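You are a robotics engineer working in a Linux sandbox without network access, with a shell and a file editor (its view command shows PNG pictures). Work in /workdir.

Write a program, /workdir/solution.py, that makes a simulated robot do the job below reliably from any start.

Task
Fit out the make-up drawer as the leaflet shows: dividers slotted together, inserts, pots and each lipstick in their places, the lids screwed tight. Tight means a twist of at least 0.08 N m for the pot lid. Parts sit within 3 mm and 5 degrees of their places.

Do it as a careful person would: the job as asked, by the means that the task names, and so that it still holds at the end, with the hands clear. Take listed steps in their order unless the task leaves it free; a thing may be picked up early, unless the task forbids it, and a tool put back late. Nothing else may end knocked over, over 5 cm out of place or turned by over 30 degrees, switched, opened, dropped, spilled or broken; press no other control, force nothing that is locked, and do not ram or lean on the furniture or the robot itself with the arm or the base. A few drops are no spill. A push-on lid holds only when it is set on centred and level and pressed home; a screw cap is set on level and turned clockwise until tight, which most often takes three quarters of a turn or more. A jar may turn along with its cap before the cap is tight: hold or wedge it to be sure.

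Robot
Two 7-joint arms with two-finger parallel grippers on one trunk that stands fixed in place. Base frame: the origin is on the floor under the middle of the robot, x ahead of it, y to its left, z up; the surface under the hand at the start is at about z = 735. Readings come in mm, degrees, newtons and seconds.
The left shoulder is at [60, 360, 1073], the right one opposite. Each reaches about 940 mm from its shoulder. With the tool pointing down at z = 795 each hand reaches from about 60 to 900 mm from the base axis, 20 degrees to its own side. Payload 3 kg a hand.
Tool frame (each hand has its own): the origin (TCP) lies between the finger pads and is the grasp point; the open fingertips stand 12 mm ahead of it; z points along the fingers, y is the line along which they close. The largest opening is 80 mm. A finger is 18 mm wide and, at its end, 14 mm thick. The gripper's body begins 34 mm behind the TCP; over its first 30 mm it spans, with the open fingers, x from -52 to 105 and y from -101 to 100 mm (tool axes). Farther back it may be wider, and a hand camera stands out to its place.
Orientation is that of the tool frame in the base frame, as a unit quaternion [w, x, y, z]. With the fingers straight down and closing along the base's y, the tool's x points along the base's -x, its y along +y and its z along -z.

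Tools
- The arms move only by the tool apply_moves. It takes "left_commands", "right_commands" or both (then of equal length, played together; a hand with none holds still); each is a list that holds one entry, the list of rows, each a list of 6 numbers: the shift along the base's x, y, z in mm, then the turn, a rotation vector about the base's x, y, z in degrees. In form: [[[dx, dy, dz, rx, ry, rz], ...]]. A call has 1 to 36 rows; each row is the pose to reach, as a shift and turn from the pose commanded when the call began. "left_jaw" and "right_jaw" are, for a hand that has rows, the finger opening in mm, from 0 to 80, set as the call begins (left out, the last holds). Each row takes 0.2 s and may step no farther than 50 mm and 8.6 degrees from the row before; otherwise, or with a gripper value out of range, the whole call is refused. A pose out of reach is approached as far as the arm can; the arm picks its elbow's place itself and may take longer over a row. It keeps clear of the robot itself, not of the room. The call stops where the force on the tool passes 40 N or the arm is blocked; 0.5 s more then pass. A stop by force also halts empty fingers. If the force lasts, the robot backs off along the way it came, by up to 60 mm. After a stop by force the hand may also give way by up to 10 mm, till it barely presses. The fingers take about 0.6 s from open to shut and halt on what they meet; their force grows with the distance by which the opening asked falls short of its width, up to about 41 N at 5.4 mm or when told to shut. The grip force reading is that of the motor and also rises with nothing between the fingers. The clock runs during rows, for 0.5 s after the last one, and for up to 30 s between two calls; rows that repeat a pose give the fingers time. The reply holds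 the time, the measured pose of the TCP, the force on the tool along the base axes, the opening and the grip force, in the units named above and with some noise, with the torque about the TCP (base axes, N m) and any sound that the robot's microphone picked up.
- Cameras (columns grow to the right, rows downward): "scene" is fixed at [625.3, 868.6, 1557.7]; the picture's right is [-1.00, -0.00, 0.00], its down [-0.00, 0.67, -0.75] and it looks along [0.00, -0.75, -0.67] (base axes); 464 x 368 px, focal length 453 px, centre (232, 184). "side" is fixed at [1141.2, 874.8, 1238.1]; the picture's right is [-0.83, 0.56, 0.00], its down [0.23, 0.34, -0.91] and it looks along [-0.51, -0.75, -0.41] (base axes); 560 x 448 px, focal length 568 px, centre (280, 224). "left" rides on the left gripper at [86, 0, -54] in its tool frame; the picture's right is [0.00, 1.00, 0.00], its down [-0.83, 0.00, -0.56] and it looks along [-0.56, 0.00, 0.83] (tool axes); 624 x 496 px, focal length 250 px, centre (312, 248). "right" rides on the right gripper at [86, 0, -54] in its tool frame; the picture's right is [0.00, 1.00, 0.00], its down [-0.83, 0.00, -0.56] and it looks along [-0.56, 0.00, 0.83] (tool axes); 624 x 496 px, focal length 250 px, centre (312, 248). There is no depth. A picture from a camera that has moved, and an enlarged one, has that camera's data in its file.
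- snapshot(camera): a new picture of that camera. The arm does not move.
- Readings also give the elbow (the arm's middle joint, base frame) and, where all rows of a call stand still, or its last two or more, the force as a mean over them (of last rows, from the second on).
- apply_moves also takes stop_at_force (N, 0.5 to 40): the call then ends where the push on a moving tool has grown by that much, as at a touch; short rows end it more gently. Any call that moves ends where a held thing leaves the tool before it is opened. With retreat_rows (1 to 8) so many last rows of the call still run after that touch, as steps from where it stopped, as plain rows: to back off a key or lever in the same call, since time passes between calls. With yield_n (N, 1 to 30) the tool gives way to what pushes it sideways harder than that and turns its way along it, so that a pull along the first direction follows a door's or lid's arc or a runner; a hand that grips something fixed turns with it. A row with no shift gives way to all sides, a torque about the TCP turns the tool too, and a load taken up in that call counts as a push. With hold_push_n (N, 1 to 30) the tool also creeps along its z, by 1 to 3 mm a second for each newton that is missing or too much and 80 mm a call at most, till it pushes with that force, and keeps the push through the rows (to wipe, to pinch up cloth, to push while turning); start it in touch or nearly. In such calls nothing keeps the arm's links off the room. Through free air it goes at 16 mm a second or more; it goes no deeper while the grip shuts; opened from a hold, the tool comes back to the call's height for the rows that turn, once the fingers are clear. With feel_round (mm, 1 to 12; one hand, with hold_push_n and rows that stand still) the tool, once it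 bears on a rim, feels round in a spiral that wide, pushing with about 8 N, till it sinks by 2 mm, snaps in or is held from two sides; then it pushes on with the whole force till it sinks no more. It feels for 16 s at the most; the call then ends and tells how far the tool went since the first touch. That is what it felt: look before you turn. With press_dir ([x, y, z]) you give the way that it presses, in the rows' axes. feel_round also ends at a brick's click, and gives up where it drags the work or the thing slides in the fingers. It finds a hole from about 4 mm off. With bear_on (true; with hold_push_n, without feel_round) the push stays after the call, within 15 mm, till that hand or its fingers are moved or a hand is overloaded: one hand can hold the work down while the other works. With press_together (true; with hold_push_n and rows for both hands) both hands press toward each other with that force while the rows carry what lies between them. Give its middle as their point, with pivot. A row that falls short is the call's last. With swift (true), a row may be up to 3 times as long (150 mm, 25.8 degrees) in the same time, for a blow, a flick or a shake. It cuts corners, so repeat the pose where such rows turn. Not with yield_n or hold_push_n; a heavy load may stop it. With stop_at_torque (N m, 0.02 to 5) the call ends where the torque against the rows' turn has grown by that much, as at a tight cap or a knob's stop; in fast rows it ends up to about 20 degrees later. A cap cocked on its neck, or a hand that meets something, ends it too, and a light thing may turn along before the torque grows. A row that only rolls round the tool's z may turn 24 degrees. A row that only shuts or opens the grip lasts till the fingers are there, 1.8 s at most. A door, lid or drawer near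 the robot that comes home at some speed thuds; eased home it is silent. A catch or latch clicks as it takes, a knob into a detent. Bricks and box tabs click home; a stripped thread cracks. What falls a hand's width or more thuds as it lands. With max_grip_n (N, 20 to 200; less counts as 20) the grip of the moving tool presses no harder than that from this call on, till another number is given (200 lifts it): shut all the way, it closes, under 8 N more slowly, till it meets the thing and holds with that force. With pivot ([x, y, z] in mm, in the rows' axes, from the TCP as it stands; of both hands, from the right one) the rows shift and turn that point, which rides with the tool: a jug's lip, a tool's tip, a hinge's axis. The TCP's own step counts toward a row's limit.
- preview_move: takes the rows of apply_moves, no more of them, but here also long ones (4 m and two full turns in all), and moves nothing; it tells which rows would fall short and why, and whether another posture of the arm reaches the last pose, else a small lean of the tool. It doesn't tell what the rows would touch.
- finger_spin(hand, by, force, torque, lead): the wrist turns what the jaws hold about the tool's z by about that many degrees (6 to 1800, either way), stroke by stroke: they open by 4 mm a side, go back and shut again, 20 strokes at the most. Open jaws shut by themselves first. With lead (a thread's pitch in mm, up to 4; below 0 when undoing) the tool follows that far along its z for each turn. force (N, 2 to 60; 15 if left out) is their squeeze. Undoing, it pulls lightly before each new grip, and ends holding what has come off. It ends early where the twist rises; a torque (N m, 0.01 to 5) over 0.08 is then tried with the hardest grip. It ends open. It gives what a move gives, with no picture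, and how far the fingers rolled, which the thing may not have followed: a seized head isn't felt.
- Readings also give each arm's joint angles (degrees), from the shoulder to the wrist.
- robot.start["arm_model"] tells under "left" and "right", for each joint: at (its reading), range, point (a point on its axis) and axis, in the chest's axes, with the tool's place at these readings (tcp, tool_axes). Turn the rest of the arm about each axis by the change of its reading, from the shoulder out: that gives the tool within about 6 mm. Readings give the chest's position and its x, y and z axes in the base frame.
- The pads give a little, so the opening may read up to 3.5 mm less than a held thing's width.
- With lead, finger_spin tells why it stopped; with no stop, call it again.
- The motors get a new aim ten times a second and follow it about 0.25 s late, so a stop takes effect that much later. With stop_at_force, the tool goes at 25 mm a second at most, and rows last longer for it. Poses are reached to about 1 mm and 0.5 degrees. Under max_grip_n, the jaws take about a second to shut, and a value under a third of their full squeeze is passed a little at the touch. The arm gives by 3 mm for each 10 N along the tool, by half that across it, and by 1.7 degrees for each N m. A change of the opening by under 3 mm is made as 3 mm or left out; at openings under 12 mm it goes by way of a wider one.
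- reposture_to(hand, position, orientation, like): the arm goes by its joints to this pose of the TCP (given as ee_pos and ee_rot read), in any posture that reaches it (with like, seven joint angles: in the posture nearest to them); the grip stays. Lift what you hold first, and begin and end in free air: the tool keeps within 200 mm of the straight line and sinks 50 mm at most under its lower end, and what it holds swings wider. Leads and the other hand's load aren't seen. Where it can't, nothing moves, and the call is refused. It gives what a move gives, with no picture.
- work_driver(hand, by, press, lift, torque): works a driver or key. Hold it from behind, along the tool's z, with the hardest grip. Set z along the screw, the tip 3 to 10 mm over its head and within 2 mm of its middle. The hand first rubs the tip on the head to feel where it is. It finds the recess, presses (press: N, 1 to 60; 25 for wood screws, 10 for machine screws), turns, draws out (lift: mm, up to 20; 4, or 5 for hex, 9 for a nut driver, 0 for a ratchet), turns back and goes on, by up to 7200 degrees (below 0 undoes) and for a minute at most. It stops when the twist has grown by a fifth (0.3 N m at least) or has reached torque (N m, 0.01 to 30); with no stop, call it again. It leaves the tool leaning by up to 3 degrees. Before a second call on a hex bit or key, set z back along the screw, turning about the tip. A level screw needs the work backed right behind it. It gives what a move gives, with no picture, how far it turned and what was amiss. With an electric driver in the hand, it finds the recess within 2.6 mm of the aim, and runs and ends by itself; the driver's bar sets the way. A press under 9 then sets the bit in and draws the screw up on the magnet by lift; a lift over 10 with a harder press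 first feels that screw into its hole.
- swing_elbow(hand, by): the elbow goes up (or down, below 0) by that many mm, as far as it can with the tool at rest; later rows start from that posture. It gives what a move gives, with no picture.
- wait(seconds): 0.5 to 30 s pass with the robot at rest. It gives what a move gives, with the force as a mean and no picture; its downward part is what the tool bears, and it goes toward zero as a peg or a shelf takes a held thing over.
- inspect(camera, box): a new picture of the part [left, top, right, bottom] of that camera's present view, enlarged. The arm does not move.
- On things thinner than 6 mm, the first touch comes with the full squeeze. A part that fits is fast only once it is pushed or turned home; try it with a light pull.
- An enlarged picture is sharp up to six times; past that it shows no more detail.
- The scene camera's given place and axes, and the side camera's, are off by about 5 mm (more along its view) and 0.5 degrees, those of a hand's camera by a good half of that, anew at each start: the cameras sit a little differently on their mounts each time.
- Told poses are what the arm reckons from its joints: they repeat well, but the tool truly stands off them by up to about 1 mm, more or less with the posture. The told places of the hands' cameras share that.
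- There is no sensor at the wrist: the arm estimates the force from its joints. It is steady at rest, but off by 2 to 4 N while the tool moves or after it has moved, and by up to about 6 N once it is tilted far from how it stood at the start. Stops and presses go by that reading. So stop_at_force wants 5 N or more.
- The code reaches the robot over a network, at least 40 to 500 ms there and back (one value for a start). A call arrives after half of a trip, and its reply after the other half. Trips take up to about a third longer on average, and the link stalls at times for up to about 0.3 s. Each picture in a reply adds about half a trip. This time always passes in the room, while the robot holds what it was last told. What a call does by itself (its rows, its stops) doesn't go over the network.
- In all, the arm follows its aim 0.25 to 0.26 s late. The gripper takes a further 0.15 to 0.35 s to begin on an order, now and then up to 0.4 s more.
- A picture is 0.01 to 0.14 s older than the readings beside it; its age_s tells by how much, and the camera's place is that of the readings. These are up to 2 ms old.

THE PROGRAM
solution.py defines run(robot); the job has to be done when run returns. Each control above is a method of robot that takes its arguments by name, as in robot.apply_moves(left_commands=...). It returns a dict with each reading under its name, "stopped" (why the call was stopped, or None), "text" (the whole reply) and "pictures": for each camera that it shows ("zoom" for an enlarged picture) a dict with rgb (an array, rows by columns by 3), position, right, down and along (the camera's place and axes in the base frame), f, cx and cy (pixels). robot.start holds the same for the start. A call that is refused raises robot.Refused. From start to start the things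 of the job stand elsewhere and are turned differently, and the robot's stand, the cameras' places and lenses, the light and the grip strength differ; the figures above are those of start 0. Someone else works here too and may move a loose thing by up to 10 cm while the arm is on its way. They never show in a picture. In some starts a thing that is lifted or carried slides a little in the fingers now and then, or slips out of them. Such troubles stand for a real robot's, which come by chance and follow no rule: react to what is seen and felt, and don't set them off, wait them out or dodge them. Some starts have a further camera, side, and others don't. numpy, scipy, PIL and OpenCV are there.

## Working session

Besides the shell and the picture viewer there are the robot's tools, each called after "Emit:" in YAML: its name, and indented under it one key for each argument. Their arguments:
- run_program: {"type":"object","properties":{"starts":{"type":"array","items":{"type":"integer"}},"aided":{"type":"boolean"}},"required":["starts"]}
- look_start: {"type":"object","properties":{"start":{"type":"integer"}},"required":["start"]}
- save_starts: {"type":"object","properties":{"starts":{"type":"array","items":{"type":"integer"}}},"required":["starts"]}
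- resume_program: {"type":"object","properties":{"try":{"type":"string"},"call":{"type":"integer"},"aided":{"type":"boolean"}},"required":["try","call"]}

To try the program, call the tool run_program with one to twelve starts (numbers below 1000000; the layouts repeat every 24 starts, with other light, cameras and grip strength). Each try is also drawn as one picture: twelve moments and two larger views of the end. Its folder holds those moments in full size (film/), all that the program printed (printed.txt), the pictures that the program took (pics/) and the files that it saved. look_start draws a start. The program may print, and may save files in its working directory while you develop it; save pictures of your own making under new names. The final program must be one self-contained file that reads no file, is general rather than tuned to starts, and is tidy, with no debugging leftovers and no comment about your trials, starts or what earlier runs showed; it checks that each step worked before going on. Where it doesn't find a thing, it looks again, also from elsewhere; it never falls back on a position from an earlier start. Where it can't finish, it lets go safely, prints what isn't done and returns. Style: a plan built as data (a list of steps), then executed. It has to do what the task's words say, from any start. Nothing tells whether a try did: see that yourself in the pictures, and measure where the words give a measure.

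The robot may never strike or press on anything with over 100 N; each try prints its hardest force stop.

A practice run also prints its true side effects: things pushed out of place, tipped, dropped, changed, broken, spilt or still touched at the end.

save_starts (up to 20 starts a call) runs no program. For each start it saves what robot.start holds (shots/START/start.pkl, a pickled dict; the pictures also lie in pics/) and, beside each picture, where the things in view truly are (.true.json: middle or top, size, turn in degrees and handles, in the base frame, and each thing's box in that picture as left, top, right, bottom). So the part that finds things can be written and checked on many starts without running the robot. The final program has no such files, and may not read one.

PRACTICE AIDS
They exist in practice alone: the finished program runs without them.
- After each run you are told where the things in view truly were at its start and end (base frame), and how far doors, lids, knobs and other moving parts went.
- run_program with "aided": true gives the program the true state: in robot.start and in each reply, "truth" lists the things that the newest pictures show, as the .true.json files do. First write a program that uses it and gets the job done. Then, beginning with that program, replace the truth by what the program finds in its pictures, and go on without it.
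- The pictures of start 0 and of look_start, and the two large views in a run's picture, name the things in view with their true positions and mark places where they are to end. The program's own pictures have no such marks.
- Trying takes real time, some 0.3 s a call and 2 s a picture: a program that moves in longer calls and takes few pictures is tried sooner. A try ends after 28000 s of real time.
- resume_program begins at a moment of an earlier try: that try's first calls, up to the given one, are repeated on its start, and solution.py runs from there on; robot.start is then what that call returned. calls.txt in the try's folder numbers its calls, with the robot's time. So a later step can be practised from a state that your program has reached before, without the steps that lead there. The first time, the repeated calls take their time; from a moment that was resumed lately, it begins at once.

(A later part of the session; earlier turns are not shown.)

```bash
cd /workdir && wc -l src/*.py && cat src/0_head.py src/a_geom.py src/b_shapes.py
```

```text
   36 src/0_head.py
  198 src/a_geom.py
  156 src/b_shapes.py
  201 src/c_vision.py
  102 src/d_detect.py
  132 src/e_arm.py
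  238 src/f_scene.py
  234 src/g_handle.py
  223 src/h_job.py
   50 src/i_plan.py
 1570 total
"""Fit out the make-up drawer: dividers, inserts, lipsticks, pots and lids, in the leaflet's order.

Lengths are in mm, angles in degrees, forces in newtons. Poses are 4 x 4 matrices in the base frame.
The drawer's frame lies under the middle of its floor, x to the right and y to the back as seen from the knob.
"""
import copy
import heapq
import itertools
from collections import namedtuple
from functools import cached_property, lru_cache

import cv2
import numpy as np
from numpy.linalg import inv, norm
from scipy import ndimage
from scipy.optimize import least_squares
from scipy.spatial.transform import Rotation

TABLE = 735.0
HIGH = TABLE + 315
FLOOR, RIM, PANEL = 6.0, 52.3, 68.5
DIVIDER_HEIGHT, POT_HEIGHT = 28.0, 36.0
GRID = FLOOR + DIVIDER_HEIGHT
LID_HEIGHT, LID_RESTING, LID_SEATED, THREAD = 15.0, 30.7, 26.1, 1.9
RACK_FLOOR, RACK_RIBS, RACK_SLOTS = 10.0, 18.5, (-70, -35, 0, 35, 70)
FINGERTIP = 12.3
MOUNT_SIGMA = np.array([3, 3, 6, 0.35, 0.35, 0.35])

# Hue with its leeway, then the ranges of saturation and value, all after white balance.
COLOURS = {
    'pink': ((353, 24), (0.12, 0.6), (0.3, 2)), 'teal': ((183, 16), (0.25, 2), (0.05, 2)),
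    'purple': ((305, 30), (0.22, 2), (0, 0.55)), 'pale': ((50, 90), (-1, 0.18), (0.68, 2)),
    'red': ((356, 10), (0.55, 2), (0.15, 2)), 'orange': ((20, 9), (0.55, 2), (0.3, 2)),
    'blue': ((223, 14), (0.45, 2), (0.1, 2)), 'black': ((0, 400), (-1, 0.55), (-1, 0.24)),
    'gold': ((45, 13), (0.33, 2), (0.2, 2)), 'wood': ((32, 14), (0.4, 2), (0.05, 2)),
}
# ---------------------------------------------------------------- geometry

def frame(x=0.0, y=0.0, z=0.0, yaw=0.0):
    """An upright pose as a 4 x 4 matrix."""
    c, s = np.cos(np.radians(yaw)), np.sin(np.radians(yaw))
    return np.array([[c, -s, 0, x], [s, c, 0, y], [0, 0, 1, z], [0, 0, 0, 1.0]])


def twist(v):
    """The pose for a shift v[:3] and a rotation vector v[3:]."""
    pose = np.eye(4)
    pose[:3, :3] = Rotation.from_rotvec(v[3:], degrees=True).as_matrix()
    pose[:3, 3] = v[:3]
    return pose


def untwist(pose):
    return np.r_[pose[:3, 3], Rotation.from_matrix(pose[:3, :3]).as_rotvec(degrees=True)]


def apply(pose, points):
    return np.asarray(points, float) @ pose[:3, :3].T + pose[:3, 3]


def raised(pose, dz):
    return frame(z=dz) @ pose


def at_height(pose, z):
    return raised(pose, z - pose[2, 3])


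def wrap(angle, period=360.0):
    return (angle + period / 2) % period - period / 2


def bearing(v):
    return np.degrees(np.arctan2(v[1], v[0]))


def yaw_of(pose):
    return bearing(pose[:, 0])


def tilt_of(pose):
    return np.degrees(np.arccos(np.clip(pose[2, 2], -1, 1)))


def levelled(pose, z):
    return frame(pose[0, 3], pose[1, 3], z, yaw_of(pose))


def apart(a, b):
    """Distance over the ground between two poses."""
    return norm(a[:2, 3] - b[:2, 3])


def nearest_twin(pose, like, period):
    """Of the turns of a pose that look alike, the one nearest to another pose."""
    turn = yaw_of(inv(pose) @ like)
    return pose @ frame(yaw=turn - wrap(turn, period) if period else turn)


def tool_pose(x, y, z, heading, pitch=0.0):
    """Fingers down, the camera looking along the heading; pitch swings the fingertips that way."""
    return frame(x, y, z, heading) @ twist([0, 0, 0, 0, 180 - pitch, 0])


def heading_of(tool):
    return bearing(tool[:, 1]) - 90


def pitch_of(tool):
    return np.degrees(np.arctan2(-tool[2, 0], -tool[2, 2]))


def rectangle(x0, x1, y0, y1):
    return np.array([[x0, y0], [x1, y0], [x1, y1], [x0, y1]], float)


def square(half, x=0.0, y=0.0):
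    return rectangle(x - half, x + half, y - half, y + half)


def disc(radius, sides=16):
    a = np.arange(sides) * 2 * np.pi / sides
    return radius * np.c_[np.cos(a), np.sin(a)]


def outline_normals(polygon):
    d = np.roll(polygon, -1, 0) - polygon
    return np.c_[d[:, 1], -d[:, 0]] / (norm(d, axis=1, keepdims=True) + 1e-9)


def gap(a, b):
    """Clearance between two convex polygons, below zero where they overlap."""
    axes = np.vstack([outline_normals(a), outline_normals(b)])
    pa, pb = a @ axes.T, b @ axes.T
    return np.maximum(pa.min(0) - pb.max(0), pb.min(0) - pa.max(0)).max()


def hull(points):
    return cv2.convexHull(np.asarray(points, np.float32)[:, :2].copy())[:, 0].astype(float)


class Solid:
    """A convex prism: a counter-clockwise outline between two heights."""

    def __init__(self, outline, z0, z1):
        n = outline_normals(outline)
        self.planes = np.vstack([np.c_[n, np.zeros(len(n)), (n * outline).sum(1)], [0, 0, 1, z1], [0, 0, -1, -z0]])
        self.corners = np.vstack([np.c_[outline, np.full(len(outline), z)] for z in (z0, z1)])

    def moved(self, pose):
        other = copy.copy(self)
        normals = self.planes[:, :3] @ pose[:3, :3].T
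        other.planes, other.corners = np.c_[normals, self.planes[:, 3] + normals @ pose[:3, 3]], apply(pose, self.corners)
        return other

    def depth(self, points):
        """How far inside each point lies, below zero outside."""
        return (self.planes[:, 3] - points @ self.planes[:, :3].T).min(-1)

    def hides(self, points, eye, grow):
        room = self.planes[:, 3] + grow - points @ self.planes[:, :3].T
        rate = (eye - points) @ self.planes[:, :3].T
        t = room / np.where(abs(rate) < 1e-9, 1e-9, rate)
        enter = np.where(rate <= -1e-9, t, 0).max(1)
        leave = np.where(rate > -1e-9, t, 1).min(1)
        return enter < leave


def ring(outline, z):
    corners = np.c_[outline, np.full(len(outline), z)]
    return list(zip(corners, np.roll(corners, -1, 0)))


def posts(outline, z0, z1):
    return [((x, y, z0), (x, y, z1)) for x, y in outline]


def rounded(outline, z0, z1, radius):
    """The solid and the edges of a prism whose edges are rounded off. Each edge comes with its bulge."""
    normals = np.c_[outline_normals(outline), np.zeros(len(outline))]
    mitres = (normals + np.roll(normals, 1, 0)) / (1 + (normals * np.roll(normals, 1, 0)).sum(1, keepdims=True))
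    core, edges = outline - radius * mitres[:, :2], []
    for z, up in ((z0 + radius, -1), (z1 - radius, 1)):
        for (a, b), bulge in zip(ring(core, z), (normals + [0, 0, up]) * radius * 0.707):
            edges.append((a + bulge, b + bulge, bulge))
    if len(outline) == 4:
        edges += [(a + bulge, b + bulge, bulge)
                  for (a, b), bulge in zip(posts(core, z0 + radius, z1 - radius), mitres * radius * 0.707)]
    return Solid(outline - 0.3 * radius * mitres[:, :2], z0, z1 - 0.3 * radius), edges


class Shape:
    """A body: its solids, and points along the edges that a camera can see on it."""

    def __init__(self, solids, edges=(), step=2.0):
        self.solids = solids
        self.corners = np.vstack([s.corners for s in solids])
        samples = []
        for edge in edges:
            a, b, bulge = np.array((*edge, (0, 0, 0))[:3], float)
            length = norm(b - a)
            count, trim = max(1, int(length / step)), min(1.0 / length, 0.2)
            shares = trim + (1 - 2 * trim) * (np.arange(count) + 0.5) / count
            samples += [(a + share * (b - a), (b - a) / length, bulge) for share in shares]
        self.points, self.tangents, self.bulges = np.reshape(samples, (-1, 3, 3)).transpose(1, 0, 2)

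    def plus(self, other, pose):
        """This shape with another one set into it."""
        both = Shape(self.solids + [s.moved(pose) for s in other.solids])
        both.points = np.vstack([self.points, apply(pose, other.points)])
        both.tangents = np.vstack([self.tangents, other.tangents @ pose[:3, :3].T])
        both.bulges = np.vstack([self.bulges, other.bulges @ pose[:3, :3].T])
        return both

    def seen_from(self, pose, eye):
        """Where the edge points appear: a rounded edge that forms the outline is seen where the view grazes it."""
        side = np.cross(self.tangents, self.points - apply(inv(pose), eye))
        side /= norm(side, axis=1, keepdims=True)
        lean, radius = (side * self.bulges).sum(1, keepdims=True), norm(self.bulges, axis=1, keepdims=True)
        return apply(pose, self.points + (abs(lean) > 0.707 * radius) * (np.sign(lean) * radius * side - self.bulges))

    def hides(self, pose, points, eye, grow):
        back = inv(pose)
        points, eye = apply(back, points), apply(back, eye)
        return np.any([s.hides(points, eye, grow) for s in self.solids], axis=0)

    def depth(self, pose, points):
        points = apply(inv(pose), points)
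        return np.max([s.depth(points) for s in self.solids], axis=0)

    def footprint(self, pose):
        return hull(apply(pose, self.corners))


# ---------------------------------------------------------------- the things (origins under their middles)

def drawer_shape():
    inner, outer, panel = rectangle(-126, 126, -94, 94), rectangle(-138, 138, -106, 106), rectangle(-148, 148, -120, -106)
    edges = ring(inner, FLOOR) + ring(inner, RIM) + ring(outer, RIM)[1:] + ring(panel, PANEL)
    grooves = [frame(x, 94 * s, 0, 90 * s) for x in (-64, 0, 64) for s in (-1, 1)]
    grooves += [frame(126 * s, y, 0, 90 - 90 * s) for y in (-32, 32) for s in (-1, 1)]
    for groove in grooves:
        sides = posts([(0, -2.35), (0, 2.35)], FLOOR, RIM) + ring(rectangle(0, 4.2, -2.35, 2.35), RIM)[:3]
        edges += [apply(groove, side) for side in sides]
    walls = [rectangle(-138, -126, -106, 106), rectangle(126, 138, -106, 106),
             rectangle(-126, 126, 94, 106), rectangle(-126, 126, -106, -94)]
    solids = [Solid(w, 0, RIM - 0.01) for w in walls] + [Solid(panel, 0, PANEL), Solid(inner, 0, FLOOR),
                                                         Solid(rectangle(-12, 12, -148, -120), 22, 46)]
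    return Shape(solids, edges, 4.0)


def divider_shape(half, notches):
    ends = [-half + 0.3] + [x + s * 3.2 for x in notches for s in (-1, 1)] + [half - 0.3]
    edges = []
    for x0, x1 in zip(ends[::2], ends[1::2]):
        edges += ring(rectangle(x0, x1, -2, 2), DIVIDER_HEIGHT)
        edges += [((x, y, DIVIDER_HEIGHT), (x, y + 0.3, DIVIDER_HEIGHT)) for x in (x0, x1) for y in np.arange(-1.2, 1.1, 0.3)]
    return Shape([Solid(rectangle(-half, half, -2, 2), 0, DIVIDER_HEIGHT)], edges, 4.0)


def rack_shape():
    base = rectangle(-65, 65, -84.5, 84.5)
    ribs = [rectangle(-65, 65, y - 8.4, y + 8.4) for y in RACK_SLOTS]
    edges = ring(base, 0) + ring(base, RACK_FLOOR) + [e for rib in ribs for e in ring(rib, RACK_RIBS)]
    return Shape([Solid(base, 0, RACK_FLOOR)] + [Solid(rib, 0, RACK_RIBS) for rib in ribs], edges, 4.0)


def stand_shape():
    low, high = rectangle(-28.3, 28.3, -28.3, 0), rectangle(-28.3, 28.3, 0, 28.3)
    edges = ring(square(28.3), 0.3) + ring(high, 39.7) + [e for k, e in enumerate(ring(low, 32.8)) if k != 2]
    edges += posts(low[:2], 0, 33) + posts(high[2:], 0, 40)
    for x, y in itertools.product((-13.5, 13.5), repeat=2):
        edges += ring(square(9.15, x, y), 40 if y > 0 else 33)
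    return Shape([Solid(low, 0, 32.8), Solid(high, 0, 39.7)], edges)


def caddy_shape():
    edges = ring(square(28.3), 0.3) + ring(square(28.3), 37.4) + ring(square(25.5), 37.4) + posts(square(27.8), 0, 38)
    return Shape([Solid(square(27.8), 0, 37.4)], edges)


def pad_shape():
    edges = ring(square(28.2), 0.3) + ring(square(28.2), 30) + posts(square(28.1), 0, 30)
    solids = [Solid(square(28.1), 0, 30)]
    for y in (-18.5, 0, 18.5):
        arc = [(y + 8 * np.cos(a), 31 + 8 * np.sin(a)) for a in np.linspace(0.2, np.pi - 0.2, 7)]
        edges += [((x, *a), (x, *b)) for x in (-27.5, 27.5) for a, b in zip(arc, arc[1:])]
        solids += [Solid(rectangle(-27.4, 27.4, y - 5.5, y + 5.5), 0, 37.5)]
    return Shape(solids, edges)


def pot_shape():
    edges = ring(square(27.1), 0.3) + ring(square(26.9), 25.3) + posts(square(26.9), 0, 25)
    edges += ring(disc(13.4, 36), POT_HEIGHT) + ring(disc(16.1, 36), 26)
    return Shape([Solid(square(26.9), 0, 25.3), Solid(disc(16), 0, POT_HEIGHT)], edges)


def lipstick_shape():
    (base, base_edges), (cap, cap_edges) = rounded(square(8.5), 0, 18, 1.3), rounded(square(8.45), 18, 50, 1.3)
    return Shape([base, cap], base_edges[:4] + base_edges[8:] + cap_edges, 1.5)


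def lid_shape():
    edges = ring(disc(19.85, 48), 0.2) + ring(disc(19.1, 48), 14.6)
    return Shape([Solid(disc(19.8), 0, 13.6), Solid(disc(19), 0, 14.6)], edges)


def leaflet_shape():
    """A board that leans back by 30 degrees, its origin under the middle of its lower edge."""
    face = np.array([(-211, 0, 2), (211, 0, 2), (211, 152, 265), (-211, 152, 265)], float)
    board = Solid(rectangle(-211, 211, 0, 155), 0, 265)
    board.planes = np.vstack([board.planes, [0, -0.866, 0.5, 1]])
    return Shape([board], list(zip(face, np.roll(face, -1, 0))), 8.0)


def hand_shape(opening):
    """The gripper in its tool frame, as it blocks the view."""
    solids = [Solid(rectangle(-22, 22, -101, 101), -110, -34)]
    for s in (-1, 1):
        for y0, y1, z0, z1 in ((0, 14.5, -10, 12), (5, 21, -20, -10), (11, 27, -34, -20)):
            solids.append(Solid(rectangle(-10, 10, *sorted((s * (opening / 2 + y0), s * (opening / 2 + y1)))), z0, z1))
    return Shape(solids)


@lru_cache
def hand_points(opening):
    """Points on the skin of the gripper, its camera and the wrist, in the tool frame."""
    half = opening / 2
    finger = [(x, s * (half + y), z) for s in (-1, 1) for x in (-9, -3, 3, 9)
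              for y, z in ((0, 12), (7, 12), (14, 12), (14.5, 4), (14.5, -8), (21, -18), (27, -26))]
    body = itertools.product((-21, -7, 7, 21), np.linspace(-101, 101, 21), (-34, -100))
    camera = [(x, y, z) for y in (-14, 0, 14) for x, z in ((98, -48), (78, -62), (114, -70), (-52, -56))]
    wrist = [(x, y, z) for x, y in disc(85, 12) for z in (-130, -200)]
    return np.array(finger + list(body) + camera + wrist, float)


def lattice(x, y):
    return np.array(list(itertools.product(x, y)), float)


def blob(colour, inside, outside, heights):
    """Marks of a body that has one colour within a radius and not beyond another."""
    core = np.vstack([disc(inside * k / 3, 4 * k) for k in (1, 2, 3)])
    return [(colour, z, core, 1 / len(heights)) for z in heights] + [(colour, heights[0], disc(outside), -1)]


def leaflet_marks():
    """Pale paper around three rows of three drawings."""
    marks = [('pale', z, lattice(range(-195, 200, 15), [0.577 * z]), 0.25) for z in (12, 86)]
    for z in (47, 123, 199):
        paper, drawings = lattice((-200, -190, -76, -60, 60, 76, 190, 200), [0.577 * z]), lattice((-136, 0, 136), (-8, 8))
        marks += [('pale', z, paper, 0.2), ('pale', z, drawings + [0, 0.577 * z], -0.36)]
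    return marks


def rack_marks():
    comb = [(x, y) for y in RACK_SLOTS for x in range(-120, 121, 12) if abs(x) < 90 or y > 0]
    around = [(x, y) for x in (-112, 112) for y in RACK_SLOTS[:3]] + list(lattice(range(-60, 61, 30), (-105, 105)))
    return [('wood', z, np.array(comb, float), 1 / 2) for z in (34, 22)] + [('wood', 34, np.array(around, float), -0.7)]


def stand_marks():
    bars = [(a, b) for a in (-25.5, 0, 25.5) for b in range(-24, 25, 6)]
    return [('pale', 36, np.array(bars + [(b, a) for a, b in bars]), 1.3), ('pale', 36, square(13.5), -0.4),
            ('pale', 36, disc(46), -1)]


def lipstick_marks(colour):
    return blob(colour, 5, 16, (46, 35, 24)) + [('gold', 6, disc(7, 8), 0.4)]


# period: the turn after which a thing looks the same, 0 if it is round.
# marks: (colour, height, points, weight) that tell it from its surroundings.
# hold: the width and height of the part to grip, how deep to grip it, at which headings, how far off its middle.
Kind = namedtuple('Kind', 'name shape period marks hold', defaults=(None, None))
Hold = namedtuple('Hold', 'width top depths headings offsets', defaults=((0,),))
SQUARE, DIAGONAL, ANY = range(0, 360, 90), range(45, 360, 90), range(0, 360, 45)
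DRAWER = Kind('drawer', drawer_shape(), 360)
LEAFLET = Kind('leaflet', leaflet_shape(), 360, leaflet_marks())
RACK = Kind('rack', rack_shape(), 360, rack_marks())
LONG = Kind('long divider', divider_shape(129.5, (-64, 0, 64)), 180, None, Hold(4, 28, (17, 10), (0, 180), (0, 32, 96)))
SHORT = Kind('short divider', divider_shape(97.5, ()), 180, None, Hold(4, 28, (17, 10), (0, 180), (10, 58)))
CADDY = Kind('pin caddy', caddy_shape(), 90, blob('teal', 26, 44, (36, 22)), Hold(57, 38, (18,), SQUARE))
PAD = Kind('ring pad', pad_shape(), 180, blob('purple', 25, 44, (32, 20)), Hold(57, 36, (20,), SQUARE))
STAND = Kind('lipstick stand', stand_shape(), 360, stand_marks(), Hold(57, 36, (18,), SQUARE))
POT = Kind('pot', pot_shape(), 90, blob('pink', 24, 43, (25, 14)), Hold(33, 36, (8.5,), DIAGONAL))
LID = Kind('lid', lid_shape(), 0, blob('gold', 17, 27, (14,)), Hold(40, 15, (12.5, 9), ANY, (5, -5)))
RED, ORANGE, BLACK, BLUE = (Kind(f'{colour} lipstick', lipstick_shape(), 90, lipstick_marks(colour), Hold(16, 50, (19, 13), SQUARE))
                            for colour in ('red', 'orange', 'black', 'blue'))
STOCK = ((POT, 4), (CADDY, 1), (PAD, 1), (STAND, 1), (RED, 1), (ORANGE, 1), (BLUE, 1), (BLACK, 1), (LID, 4))
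```

```bash
cd /workdir && cat src/c_vision.py src/d_detect.py
```

```text
# ---------------------------------------------------------------- pictures and edge fitting

class View:
    """A picture with its camera. blockers: (shape, pose) pairs that stood in the way when it was taken."""

    def __init__(self, picture, mount=None, white=255.0):
        self.rgb, self.white = picture['rgb'], white
        u, _, vt = np.linalg.svd(np.array([picture['right'], picture['down'], picture['along']], float).T)
        self.told = np.eye(4)
        self.told[:3, :3], self.told[:3, 3] = u @ vt, picture['position']
        self.pose = self.told if mount is None else self.told @ mount
        self.focal = picture['f']
        self.centre = np.array([picture['cx'], picture['cy']]) - 0.5
        self.blockers, self.likenesses = [], {}

    @cached_property
    def tone(self):
        """The picture with its dark parts lifted, so that edges in shade count too."""
        return 16 * np.sqrt(self.rgb.astype(np.float32) + 8)

    @cached_property
    def grain(self):
        """The edge strength that noise alone gives."""
        smooth = self.tone[:-8:2] + self.tone[1:-7:2] + self.tone[3:-5:2] + self.tone[5:-3:2] + self.tone[6:-2:2]
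        return np.median(norm(smooth[::4, 2:] - smooth[::4, :-2], axis=2)) / 10

    @cached_property
    def hsv(self):
        return cv2.split(cv2.cvtColor((self.rgb / self.white).astype(np.float32), cv2.COLOR_RGB2HSV))

    def likeness(self, colour):
        """How much each pixel looks like a colour, from 0 to 1."""
        if colour not in self.likenesses:
            (hue, width), saturations, values = COLOURS[colour]
            h, s, v = self.hsv
            like = np.maximum(np.clip(2.5 - 2 * abs(wrap(h - hue)) / width, 0, 1), np.clip(2 - s / 0.035, 0, 1))
            for channel, (low, high) in ((s, saturations), (v, values)):
                like *= np.clip(np.minimum(channel - low, high - channel) / 0.1 + 0.5, 0, 1)
            self.likenesses[colour] = like
        return self.likenesses[colour]

    @property
    def eye(self):
        return self.pose[:3, 3]

    def local(self, points):
        return (points - self.eye) @ self.pose[:3, :3]

    def project(self, points, nearest=1e-3):
        q = self.local(points)
        return self.centre + self.focal * q[..., :2] / np.maximum(q[..., 2:], nearest)

    def meets(self, uv, z):
        """Where the rays through some pixels meet a level plane."""
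        rays = np.c_[(uv - self.centre) / self.focal, np.ones(len(uv))] @ self.pose[:3, :3].T
        return self.eye + rays * (z - self.eye[2]) / np.minimum(rays[:, 2:], -1e-3)

    def shows(self, points, others=(), border=4):
        """Which points lie in the picture with nothing known in front of them."""
        uv = self.project(points)
        seen = ((uv > border) & (uv < np.array(self.rgb.shape[1::-1]) - 1 - border)).all(-1)
        for shape, pose in self.blockers + list(others):
            box = self.project(apply(pose, shape.corners))
            near = seen & ((uv > box.min(0) - 8) & (uv < box.max(0) + 8)).all(-1)
            if near.any():
                seen[near] = ~shape.hides(pose, points[near], self.eye, 0.8)
        return seen


def pixels(image, uv):
    uv = uv.astype(np.float32)
    return cv2.remap(image, uv[..., 0], uv[..., 1], cv2.INTER_LINEAR, borderMode=cv2.BORDER_REPLICATE)


class Probe:
    """The edge strength of one view along lines that cross a shape's visible edges."""

    def __init__(self, view, shape, pose, reach, others):
        points, tangents = apply(pose, shape.points), shape.tangents @ pose[:3, :3].T
        self.view = view
        self.used = view.shows(points, others) & ~shape.hides(pose, points, view.eye, -0.3)
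        points, tangents = shape.seen_from(pose, view.eye)[self.used], tangents[self.used]
        self.count = len(points)
        if not self.count:
            return
        self.uv = view.project(points)
        along = view.project(points + 0.2 * tangents) - self.uv
        along /= norm(along, axis=1, keepdims=True) + 1e-9
        self.normal = along[:, ::-1] * [-1, 1]
        self.scale = view.focal / view.local(points)[:, 2]
        self.step = np.maximum(1.0, self.scale * reach / 40)
        self.half = int(np.ceil(max(2, (reach * self.scale / self.step).max())))
        across = np.arange(-self.half - 2, self.half + 3)[None, :, None] * (self.normal * self.step[:, None])[:, None]
        line = np.mean([pixels(view.tone, (self.uv + k * along)[:, None] + across) for k in (-3, -1.5, 0, 1.5, 3)], 0)
        self.strength = norm(line[:, 2:] - line[:, :-2], axis=2) / 2

    def slopes(self, points, pivot):
        """Pixels across each edge per mm and degree that the body moves in the pivot frame."""
        q = self.view.local(points)
        pull = np.c_[self.normal, -(self.normal * q[:, :2]).sum(1) / q[:, 2]] * (self.view.focal / q[:, 2:])
        pull = pull @ self.view.pose[:3, :3].T @ pivot[:3, :3]
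        return np.c_[pull, np.radians(np.cross(apply(inv(pivot), points), pull))]

    def peaks(self, reach):
        """The best edge on each line: its offset in pixels and whether it stands out."""
        g = self.strength
        offsets = np.arange(-self.half, self.half + 1) * self.step[:, None]
        limit = np.maximum(reach * self.scale, 2)[:, None]
        merit = g[:, 1:-1] * (g[:, 1:-1] >= g[:, 2:]) * (g[:, 1:-1] > g[:, :-2])
        merit = merit * np.exp(-(offsets / limit) ** 2) * (abs(offsets) <= limit)
        rows, k = np.arange(len(g)), merit.argmax(1)
        a, b, c = g[rows, k], g[rows, k + 1], g[rows, k + 2]
        shift = np.clip(0.5 * (a - c) / np.minimum(a - 2 * b + c, -1e-6), -1, 1)
        return offsets[rows, k] + shift * self.step, (merit[rows, k] > 0) & (b > max(1.5, 2.4 * self.view.grain))


Fit = namedtuple('Fit', 'pose score count')


def vote(shape, pose, views, spans, pivot, others):
    """The pose within the spans, six half-ranges in the pivot frame, whose edges gather most contrast."""
    radius = norm(apply(inv(pivot) @ pose, shape.points), axis=1).mean()
    travel = np.asarray(spans, float) * np.r_[1, 1, 1, [np.radians(radius)] * 3]
    grain = max(0.5, travel.max() / 10)
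    axes = [np.linspace(-s, s, 2 * int(np.ceil(t / grain)) + 1) for s, t in zip(spans, travel)]
    moves = np.stack(np.meshgrid(*axes, indexing='ij'), -1).reshape(-1, 6).astype(np.float32)
    total = np.zeros(len(moves))
    for view in views:
        probe = Probe(view, shape, pose, norm(travel) + 1, others)
        if probe.count:
            keep = np.arange(0, probe.count, probe.count // 400 + 1)
            slopes = (probe.slopes(apply(pose, shape.points[probe.used]), pivot) / probe.step[:, None])[keep]
            g = probe.strength[keep]
            g = ndimage.gaussian_filter1d(g / (g + 8), 0.4 * grain * np.median(probe.scale / probe.step), axis=1)
            index = np.clip(np.rint(moves @ slopes.T.astype(np.float32)).astype(np.int32) + probe.half + 1, 0, g.shape[1] - 1)
            total += g[np.arange(len(keep)), index].sum(1) * probe.count / len(keep)
    return pivot @ twist(moves[total.argmax()]) @ inv(pivot) @ pose if total.any() else pose


def fit(shape, pose, views, sigma, spans=None, pivot=None, others=(), mount_sigma=None, reaches=(2.0, 1.2, 0.8, 0.8)):
    """Fit a shape's edges to pictures.

    sigma tells how free the pose is along and about the axes of the pivot frame (the pose itself unless given).
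    With mount_sigma the views' common camera mount is fitted too. The score is the share of visible edge points
    that have an edge under them."""
    offset = np.eye(4) if pivot is None else inv(pose) @ pivot
    if spans is not None:
        pose = vote(shape, pose, views, spans, pose @ offset, others)
    prior = 1 / np.maximum(np.r_[sigma, np.zeros(6) if mount_sigma is None else mount_sigma], 1e-4) ** 2
    moved, score, count = np.zeros(12), 0.0, 0
    for reach in reaches:
        slopes, misses, floors, count = [], [], [], 0
        for view in views:
            probe = Probe(view, shape, pose, reach, others)
            if probe.count:
                points = apply(pose, shape.points[probe.used])
                miss, found = probe.peaks(reach)
                both = np.c_[probe.slopes(points, pose @ offset), -probe.slopes(points, view.pose)]
                slopes.append((both / probe.scale[:, None])[found])
                misses.append((miss / probe.scale)[found])
                floors.append(0.5 / probe.scale[found])
                count += probe.count
        if sum(map(len, misses)) < 8:
            return Fit(pose, 0.0, count)
        slopes, misses, floors = np.vstack(slopes), np.concatenate(misses), np.concatenate(floors)
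        step = np.zeros(12)
        for _ in range(5):
            noise = np.hypot(0.25, floors)
            weight = 1 / (1 + ((misses - slopes @ step) / np.hypot(0.25 * reach, floors)) ** 2) / noise ** 2 / 4
            step = np.linalg.solve((slopes.T * weight) @ slopes + np.diag(prior), slopes.T @ (weight * misses) - prior * moved)
        moved += step
        pose = pose @ offset @ twist(step[:6]) @ inv(offset)
        if mount_sigma is not None:
            for view in views:
                view.pose = view.pose @ twist(step[6:])
        score = (abs(misses - slopes @ step) < np.hypot(0.45, floors)).sum() / count
    return Fit(pose, score, count)




def calibrate(views, drawer):
    """Fit the drawer together with the mount of the camera that took the views. Gives the fit and the mount."""
    singles = [(v, fit(DRAWER.shape, drawer, [v], [5, 5, 5, 0, 0, 1], [20, 20, 0, 0, 0, 2], reaches=(4, 3, 2)))
               for v in views]
    points = DRAWER.shape.points[::40]
    sightings = [(v, v.local(apply(f.pose, points))) for v, f in singles if f.score > 0.5 and f.count > 200]

    def misses(p):
        errors = [p[:6] / MOUNT_SIGMA / 3, p[6:] / 100]
        for view, seen in sightings:
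            q = apply(inv(view.told @ twist(p[:6])) @ drawer @ frame(p[6], p[7], 0, p[8]), points)
            errors.append(np.cross(q, seen / norm(seen, axis=1, keepdims=True)).ravel() / len(points) ** 0.5)
        return np.concatenate(errors)

    p = least_squares(misses, np.zeros(9), loss='soft_l1', f_scale=0.3).x
    for view in views:
        view.pose = view.told @ twist(p[:6])
    found = fit(DRAWER.shape, drawer @ frame(p[6], p[7], 0, p[8]), views, [3, 3, 0, 0, 0, 1],
                mount_sigma=MOUNT_SIGMA / 2, reaches=(2.5, 1.5, 1.0, 0.8, 0.8))
    return found, inv(views[0].told) @ views[0].pose
# ---------------------------------------------------------------- finding things

def ground(centre, half, step, z):
    """A level square grid of points around a centre."""
    ticks = np.arange(-int(half / step), int(half / step) + 1) * step
    x, y = np.meshgrid(centre[0] + ticks, centre[1] + ticks)
    return np.dstack([x, y, np.full(x.shape, z)])


def summits(score, count, spacing):
    """Indices of the highest peaks of a map that lie at least so many cells apart."""
    score, found = score.copy(), []
    rows, columns = np.indices(score.shape)
    for _ in range(count):
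        i = np.unravel_index(score.argmax(), score.shape)
        found.append(i)
        score[np.hypot(rows - i[0], columns - i[1]) < spacing] = -np.inf
    return found


def spot_drawer(view):
    """The best fit of the drawer in one picture, tried wherever a pale rim encloses a dark patch of the right size."""
    pale = cv2.morphologyEx(cv2.GaussianBlur(view.rgb.min(2), (0, 0), 0.7), cv2.MORPH_CLOSE, np.ones((3, 3)))
    guesses = []
    for level in range(40, 220, 12):
        dark = cv2.morphologyEx((pale < level).astype(np.uint8), cv2.MORPH_OPEN, np.ones((5, 5)))
        for contour in cv2.findContours(dark, cv2.RETR_LIST, cv2.CHAIN_APPROX_NONE)[0]:
            if len(contour) > 80:
                patch = view.meets(contour[:, 0], TABLE + RIM)[:, :2].astype(np.float32)
                (x, y), (a, b), angle = cv2.minAreaRect(patch)
                guess = frame(x, y, TABLE, angle + 90 * (b > a))
                if 170 < max(a, b) < 280 and 110 < min(a, b) < 215 and cv2.contourArea(patch) > 0.75 * a * b:
                    guesses.append((a * b, guess))
    fits, tried = [Fit(np.eye(4), 0.0, 0)], []
    for _, guess in sorted(guesses, key=lambda g: -g[0]):
        if all(apart(guess, other) > 15 for other in tried):
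            tried.append(guess)
            fits += [fit(DRAWER.shape, guess @ frame(yaw=turn), [view], [10, 10, 5, 0, 0, 5], spans=[36, 36, 0, 0, 0, 6],
                         reaches=(5, 3, 2, 2)) for turn in (0, 180)]
    return max(fits, key=lambda f: f.score * (f.count > 300))


def white_of(views, drawer):
    """The colour that the drawer's white rim has in a camera's pictures."""
    rim = apply(drawer, [(x, y, RIM) for x in (-132, 132) for y in range(-90, 91, 10)])
    samples = [pixels(v.rgb, v.project(rim)[None])[0][v.shows(rim)] for v in views]
    return np.median(np.vstack(samples + [[210, 210, 210]]), 0)


def colour_map(views, colour, grid, others):
    """How much each point of a level grid has a colour, as a mean over the views that show it."""
    total, weights, coarse = 0, 0.2, grid[2::5, 2::5]
    corners = np.array([(0, 0), (-1, 0), (-1, -1), (0, -1)]) % len(grid)
    for view in views:
        seen = view.shows(coarse.reshape(-1, 3), others).reshape(coarse.shape[:2])
        if seen.any():
            weight = seen * np.minimum(1, 400 / norm(coarse - view.eye, axis=2)) ** 2
            weight = cv2.resize(weight.astype(np.float32), grid.shape[:2])
            warp = cv2.getPerspectiveTransform(view.project(grid[tuple(corners.T)], -np.inf).astype(np.float32),
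                                               corners[:, ::-1].astype(np.float32))
            total += weight * cv2.warpPerspective(view.likeness(colour), warp, grid.shape[:2])
            weights += weight
    return total / weights + np.zeros(grid.shape[:2], np.float32)


def scan(kind, views, centre, half, step, yaws, count, taken, others):
    """The poses around a centre where a kind's marks match best, with their scores, keeping off the taken outlines."""
    margin = step * int(max(abs(m[2]).max() for m in kind.marks) * 1.42 / step + 1)
    grid = ground(centre, half + margin, step, TABLE)
    layers = {(colour, z): colour_map(views, colour, grid + [0, 0, z], others) for colour, z in {m[:2] for m in kind.marks}}
    scores, pad = np.zeros((len(yaws), len(grid), len(grid)), np.float32), int(margin / step)
    for score, yaw in zip(scores, yaws):
        for colour, z, points, weight in kind.marks:
            kernel = np.zeros((2 * pad + 1, 2 * pad + 1), np.float32)
            columns, rows = np.rint(points @ frame(yaw=yaw)[:2, :2].T / step).astype(int).T + pad
            np.add.at(kernel, (rows, columns), weight / len(points))
            score += cv2.filter2D(layers[colour, z], -1, kernel)
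    best = scores.max(0)
    for outline in taken:
        cv2.fillConvexPoly(best, np.rint((outline - grid[0, 0, :2]) / step).astype(np.int32), -1)
    best[norm(grid[..., :2] - centre[:2], axis=2) > half] = -1
    return [(frame(*grid[i][:2], TABLE, yaws[scores[:, i[0], i[1]].argmax()]), best[i])
            for i in summits(best, count, 0.7 * margin / step)]


def runs_crosswise(pose, views):
    """Whether the rolls on top of the pad run along the y of this pose."""
    top = apply(pose, ground((0, 0), 20, 2.0, 35))
    patches = [pixels(view.tone, view.project(top)).mean(2) for view in views]
    return sum(p.mean(0).std() - p.mean(1).std() for p in patches) > 0


def settle(kind, pose, views, others=()):
    """The best edge fit of an upright thing whose place is roughly known and whose turn is not."""
    middle = apply(pose, kind.shape.corners.mean(0))[None]
    views = sorted((v for v in views if v.shows(middle, others)[0]), key=lambda v: norm(v.eye - middle))[:5]
    fits = [fit(kind.shape, pose @ frame(yaw=yaw), views, [3, 3, 0, 0, 0, 5], [6, 6, 0, 0, 0, 10], others=others)
            for yaw in range(0, kind.period or 1, 18)]
    found = max(fits, key=lambda f: f.score)
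    if kind is PAD and runs_crosswise(found.pose, views):
        return fit(kind.shape, found.pose @ frame(yaw=90), views, [3, 3, 0, 0, 0, 5], others=others)
    return found
```

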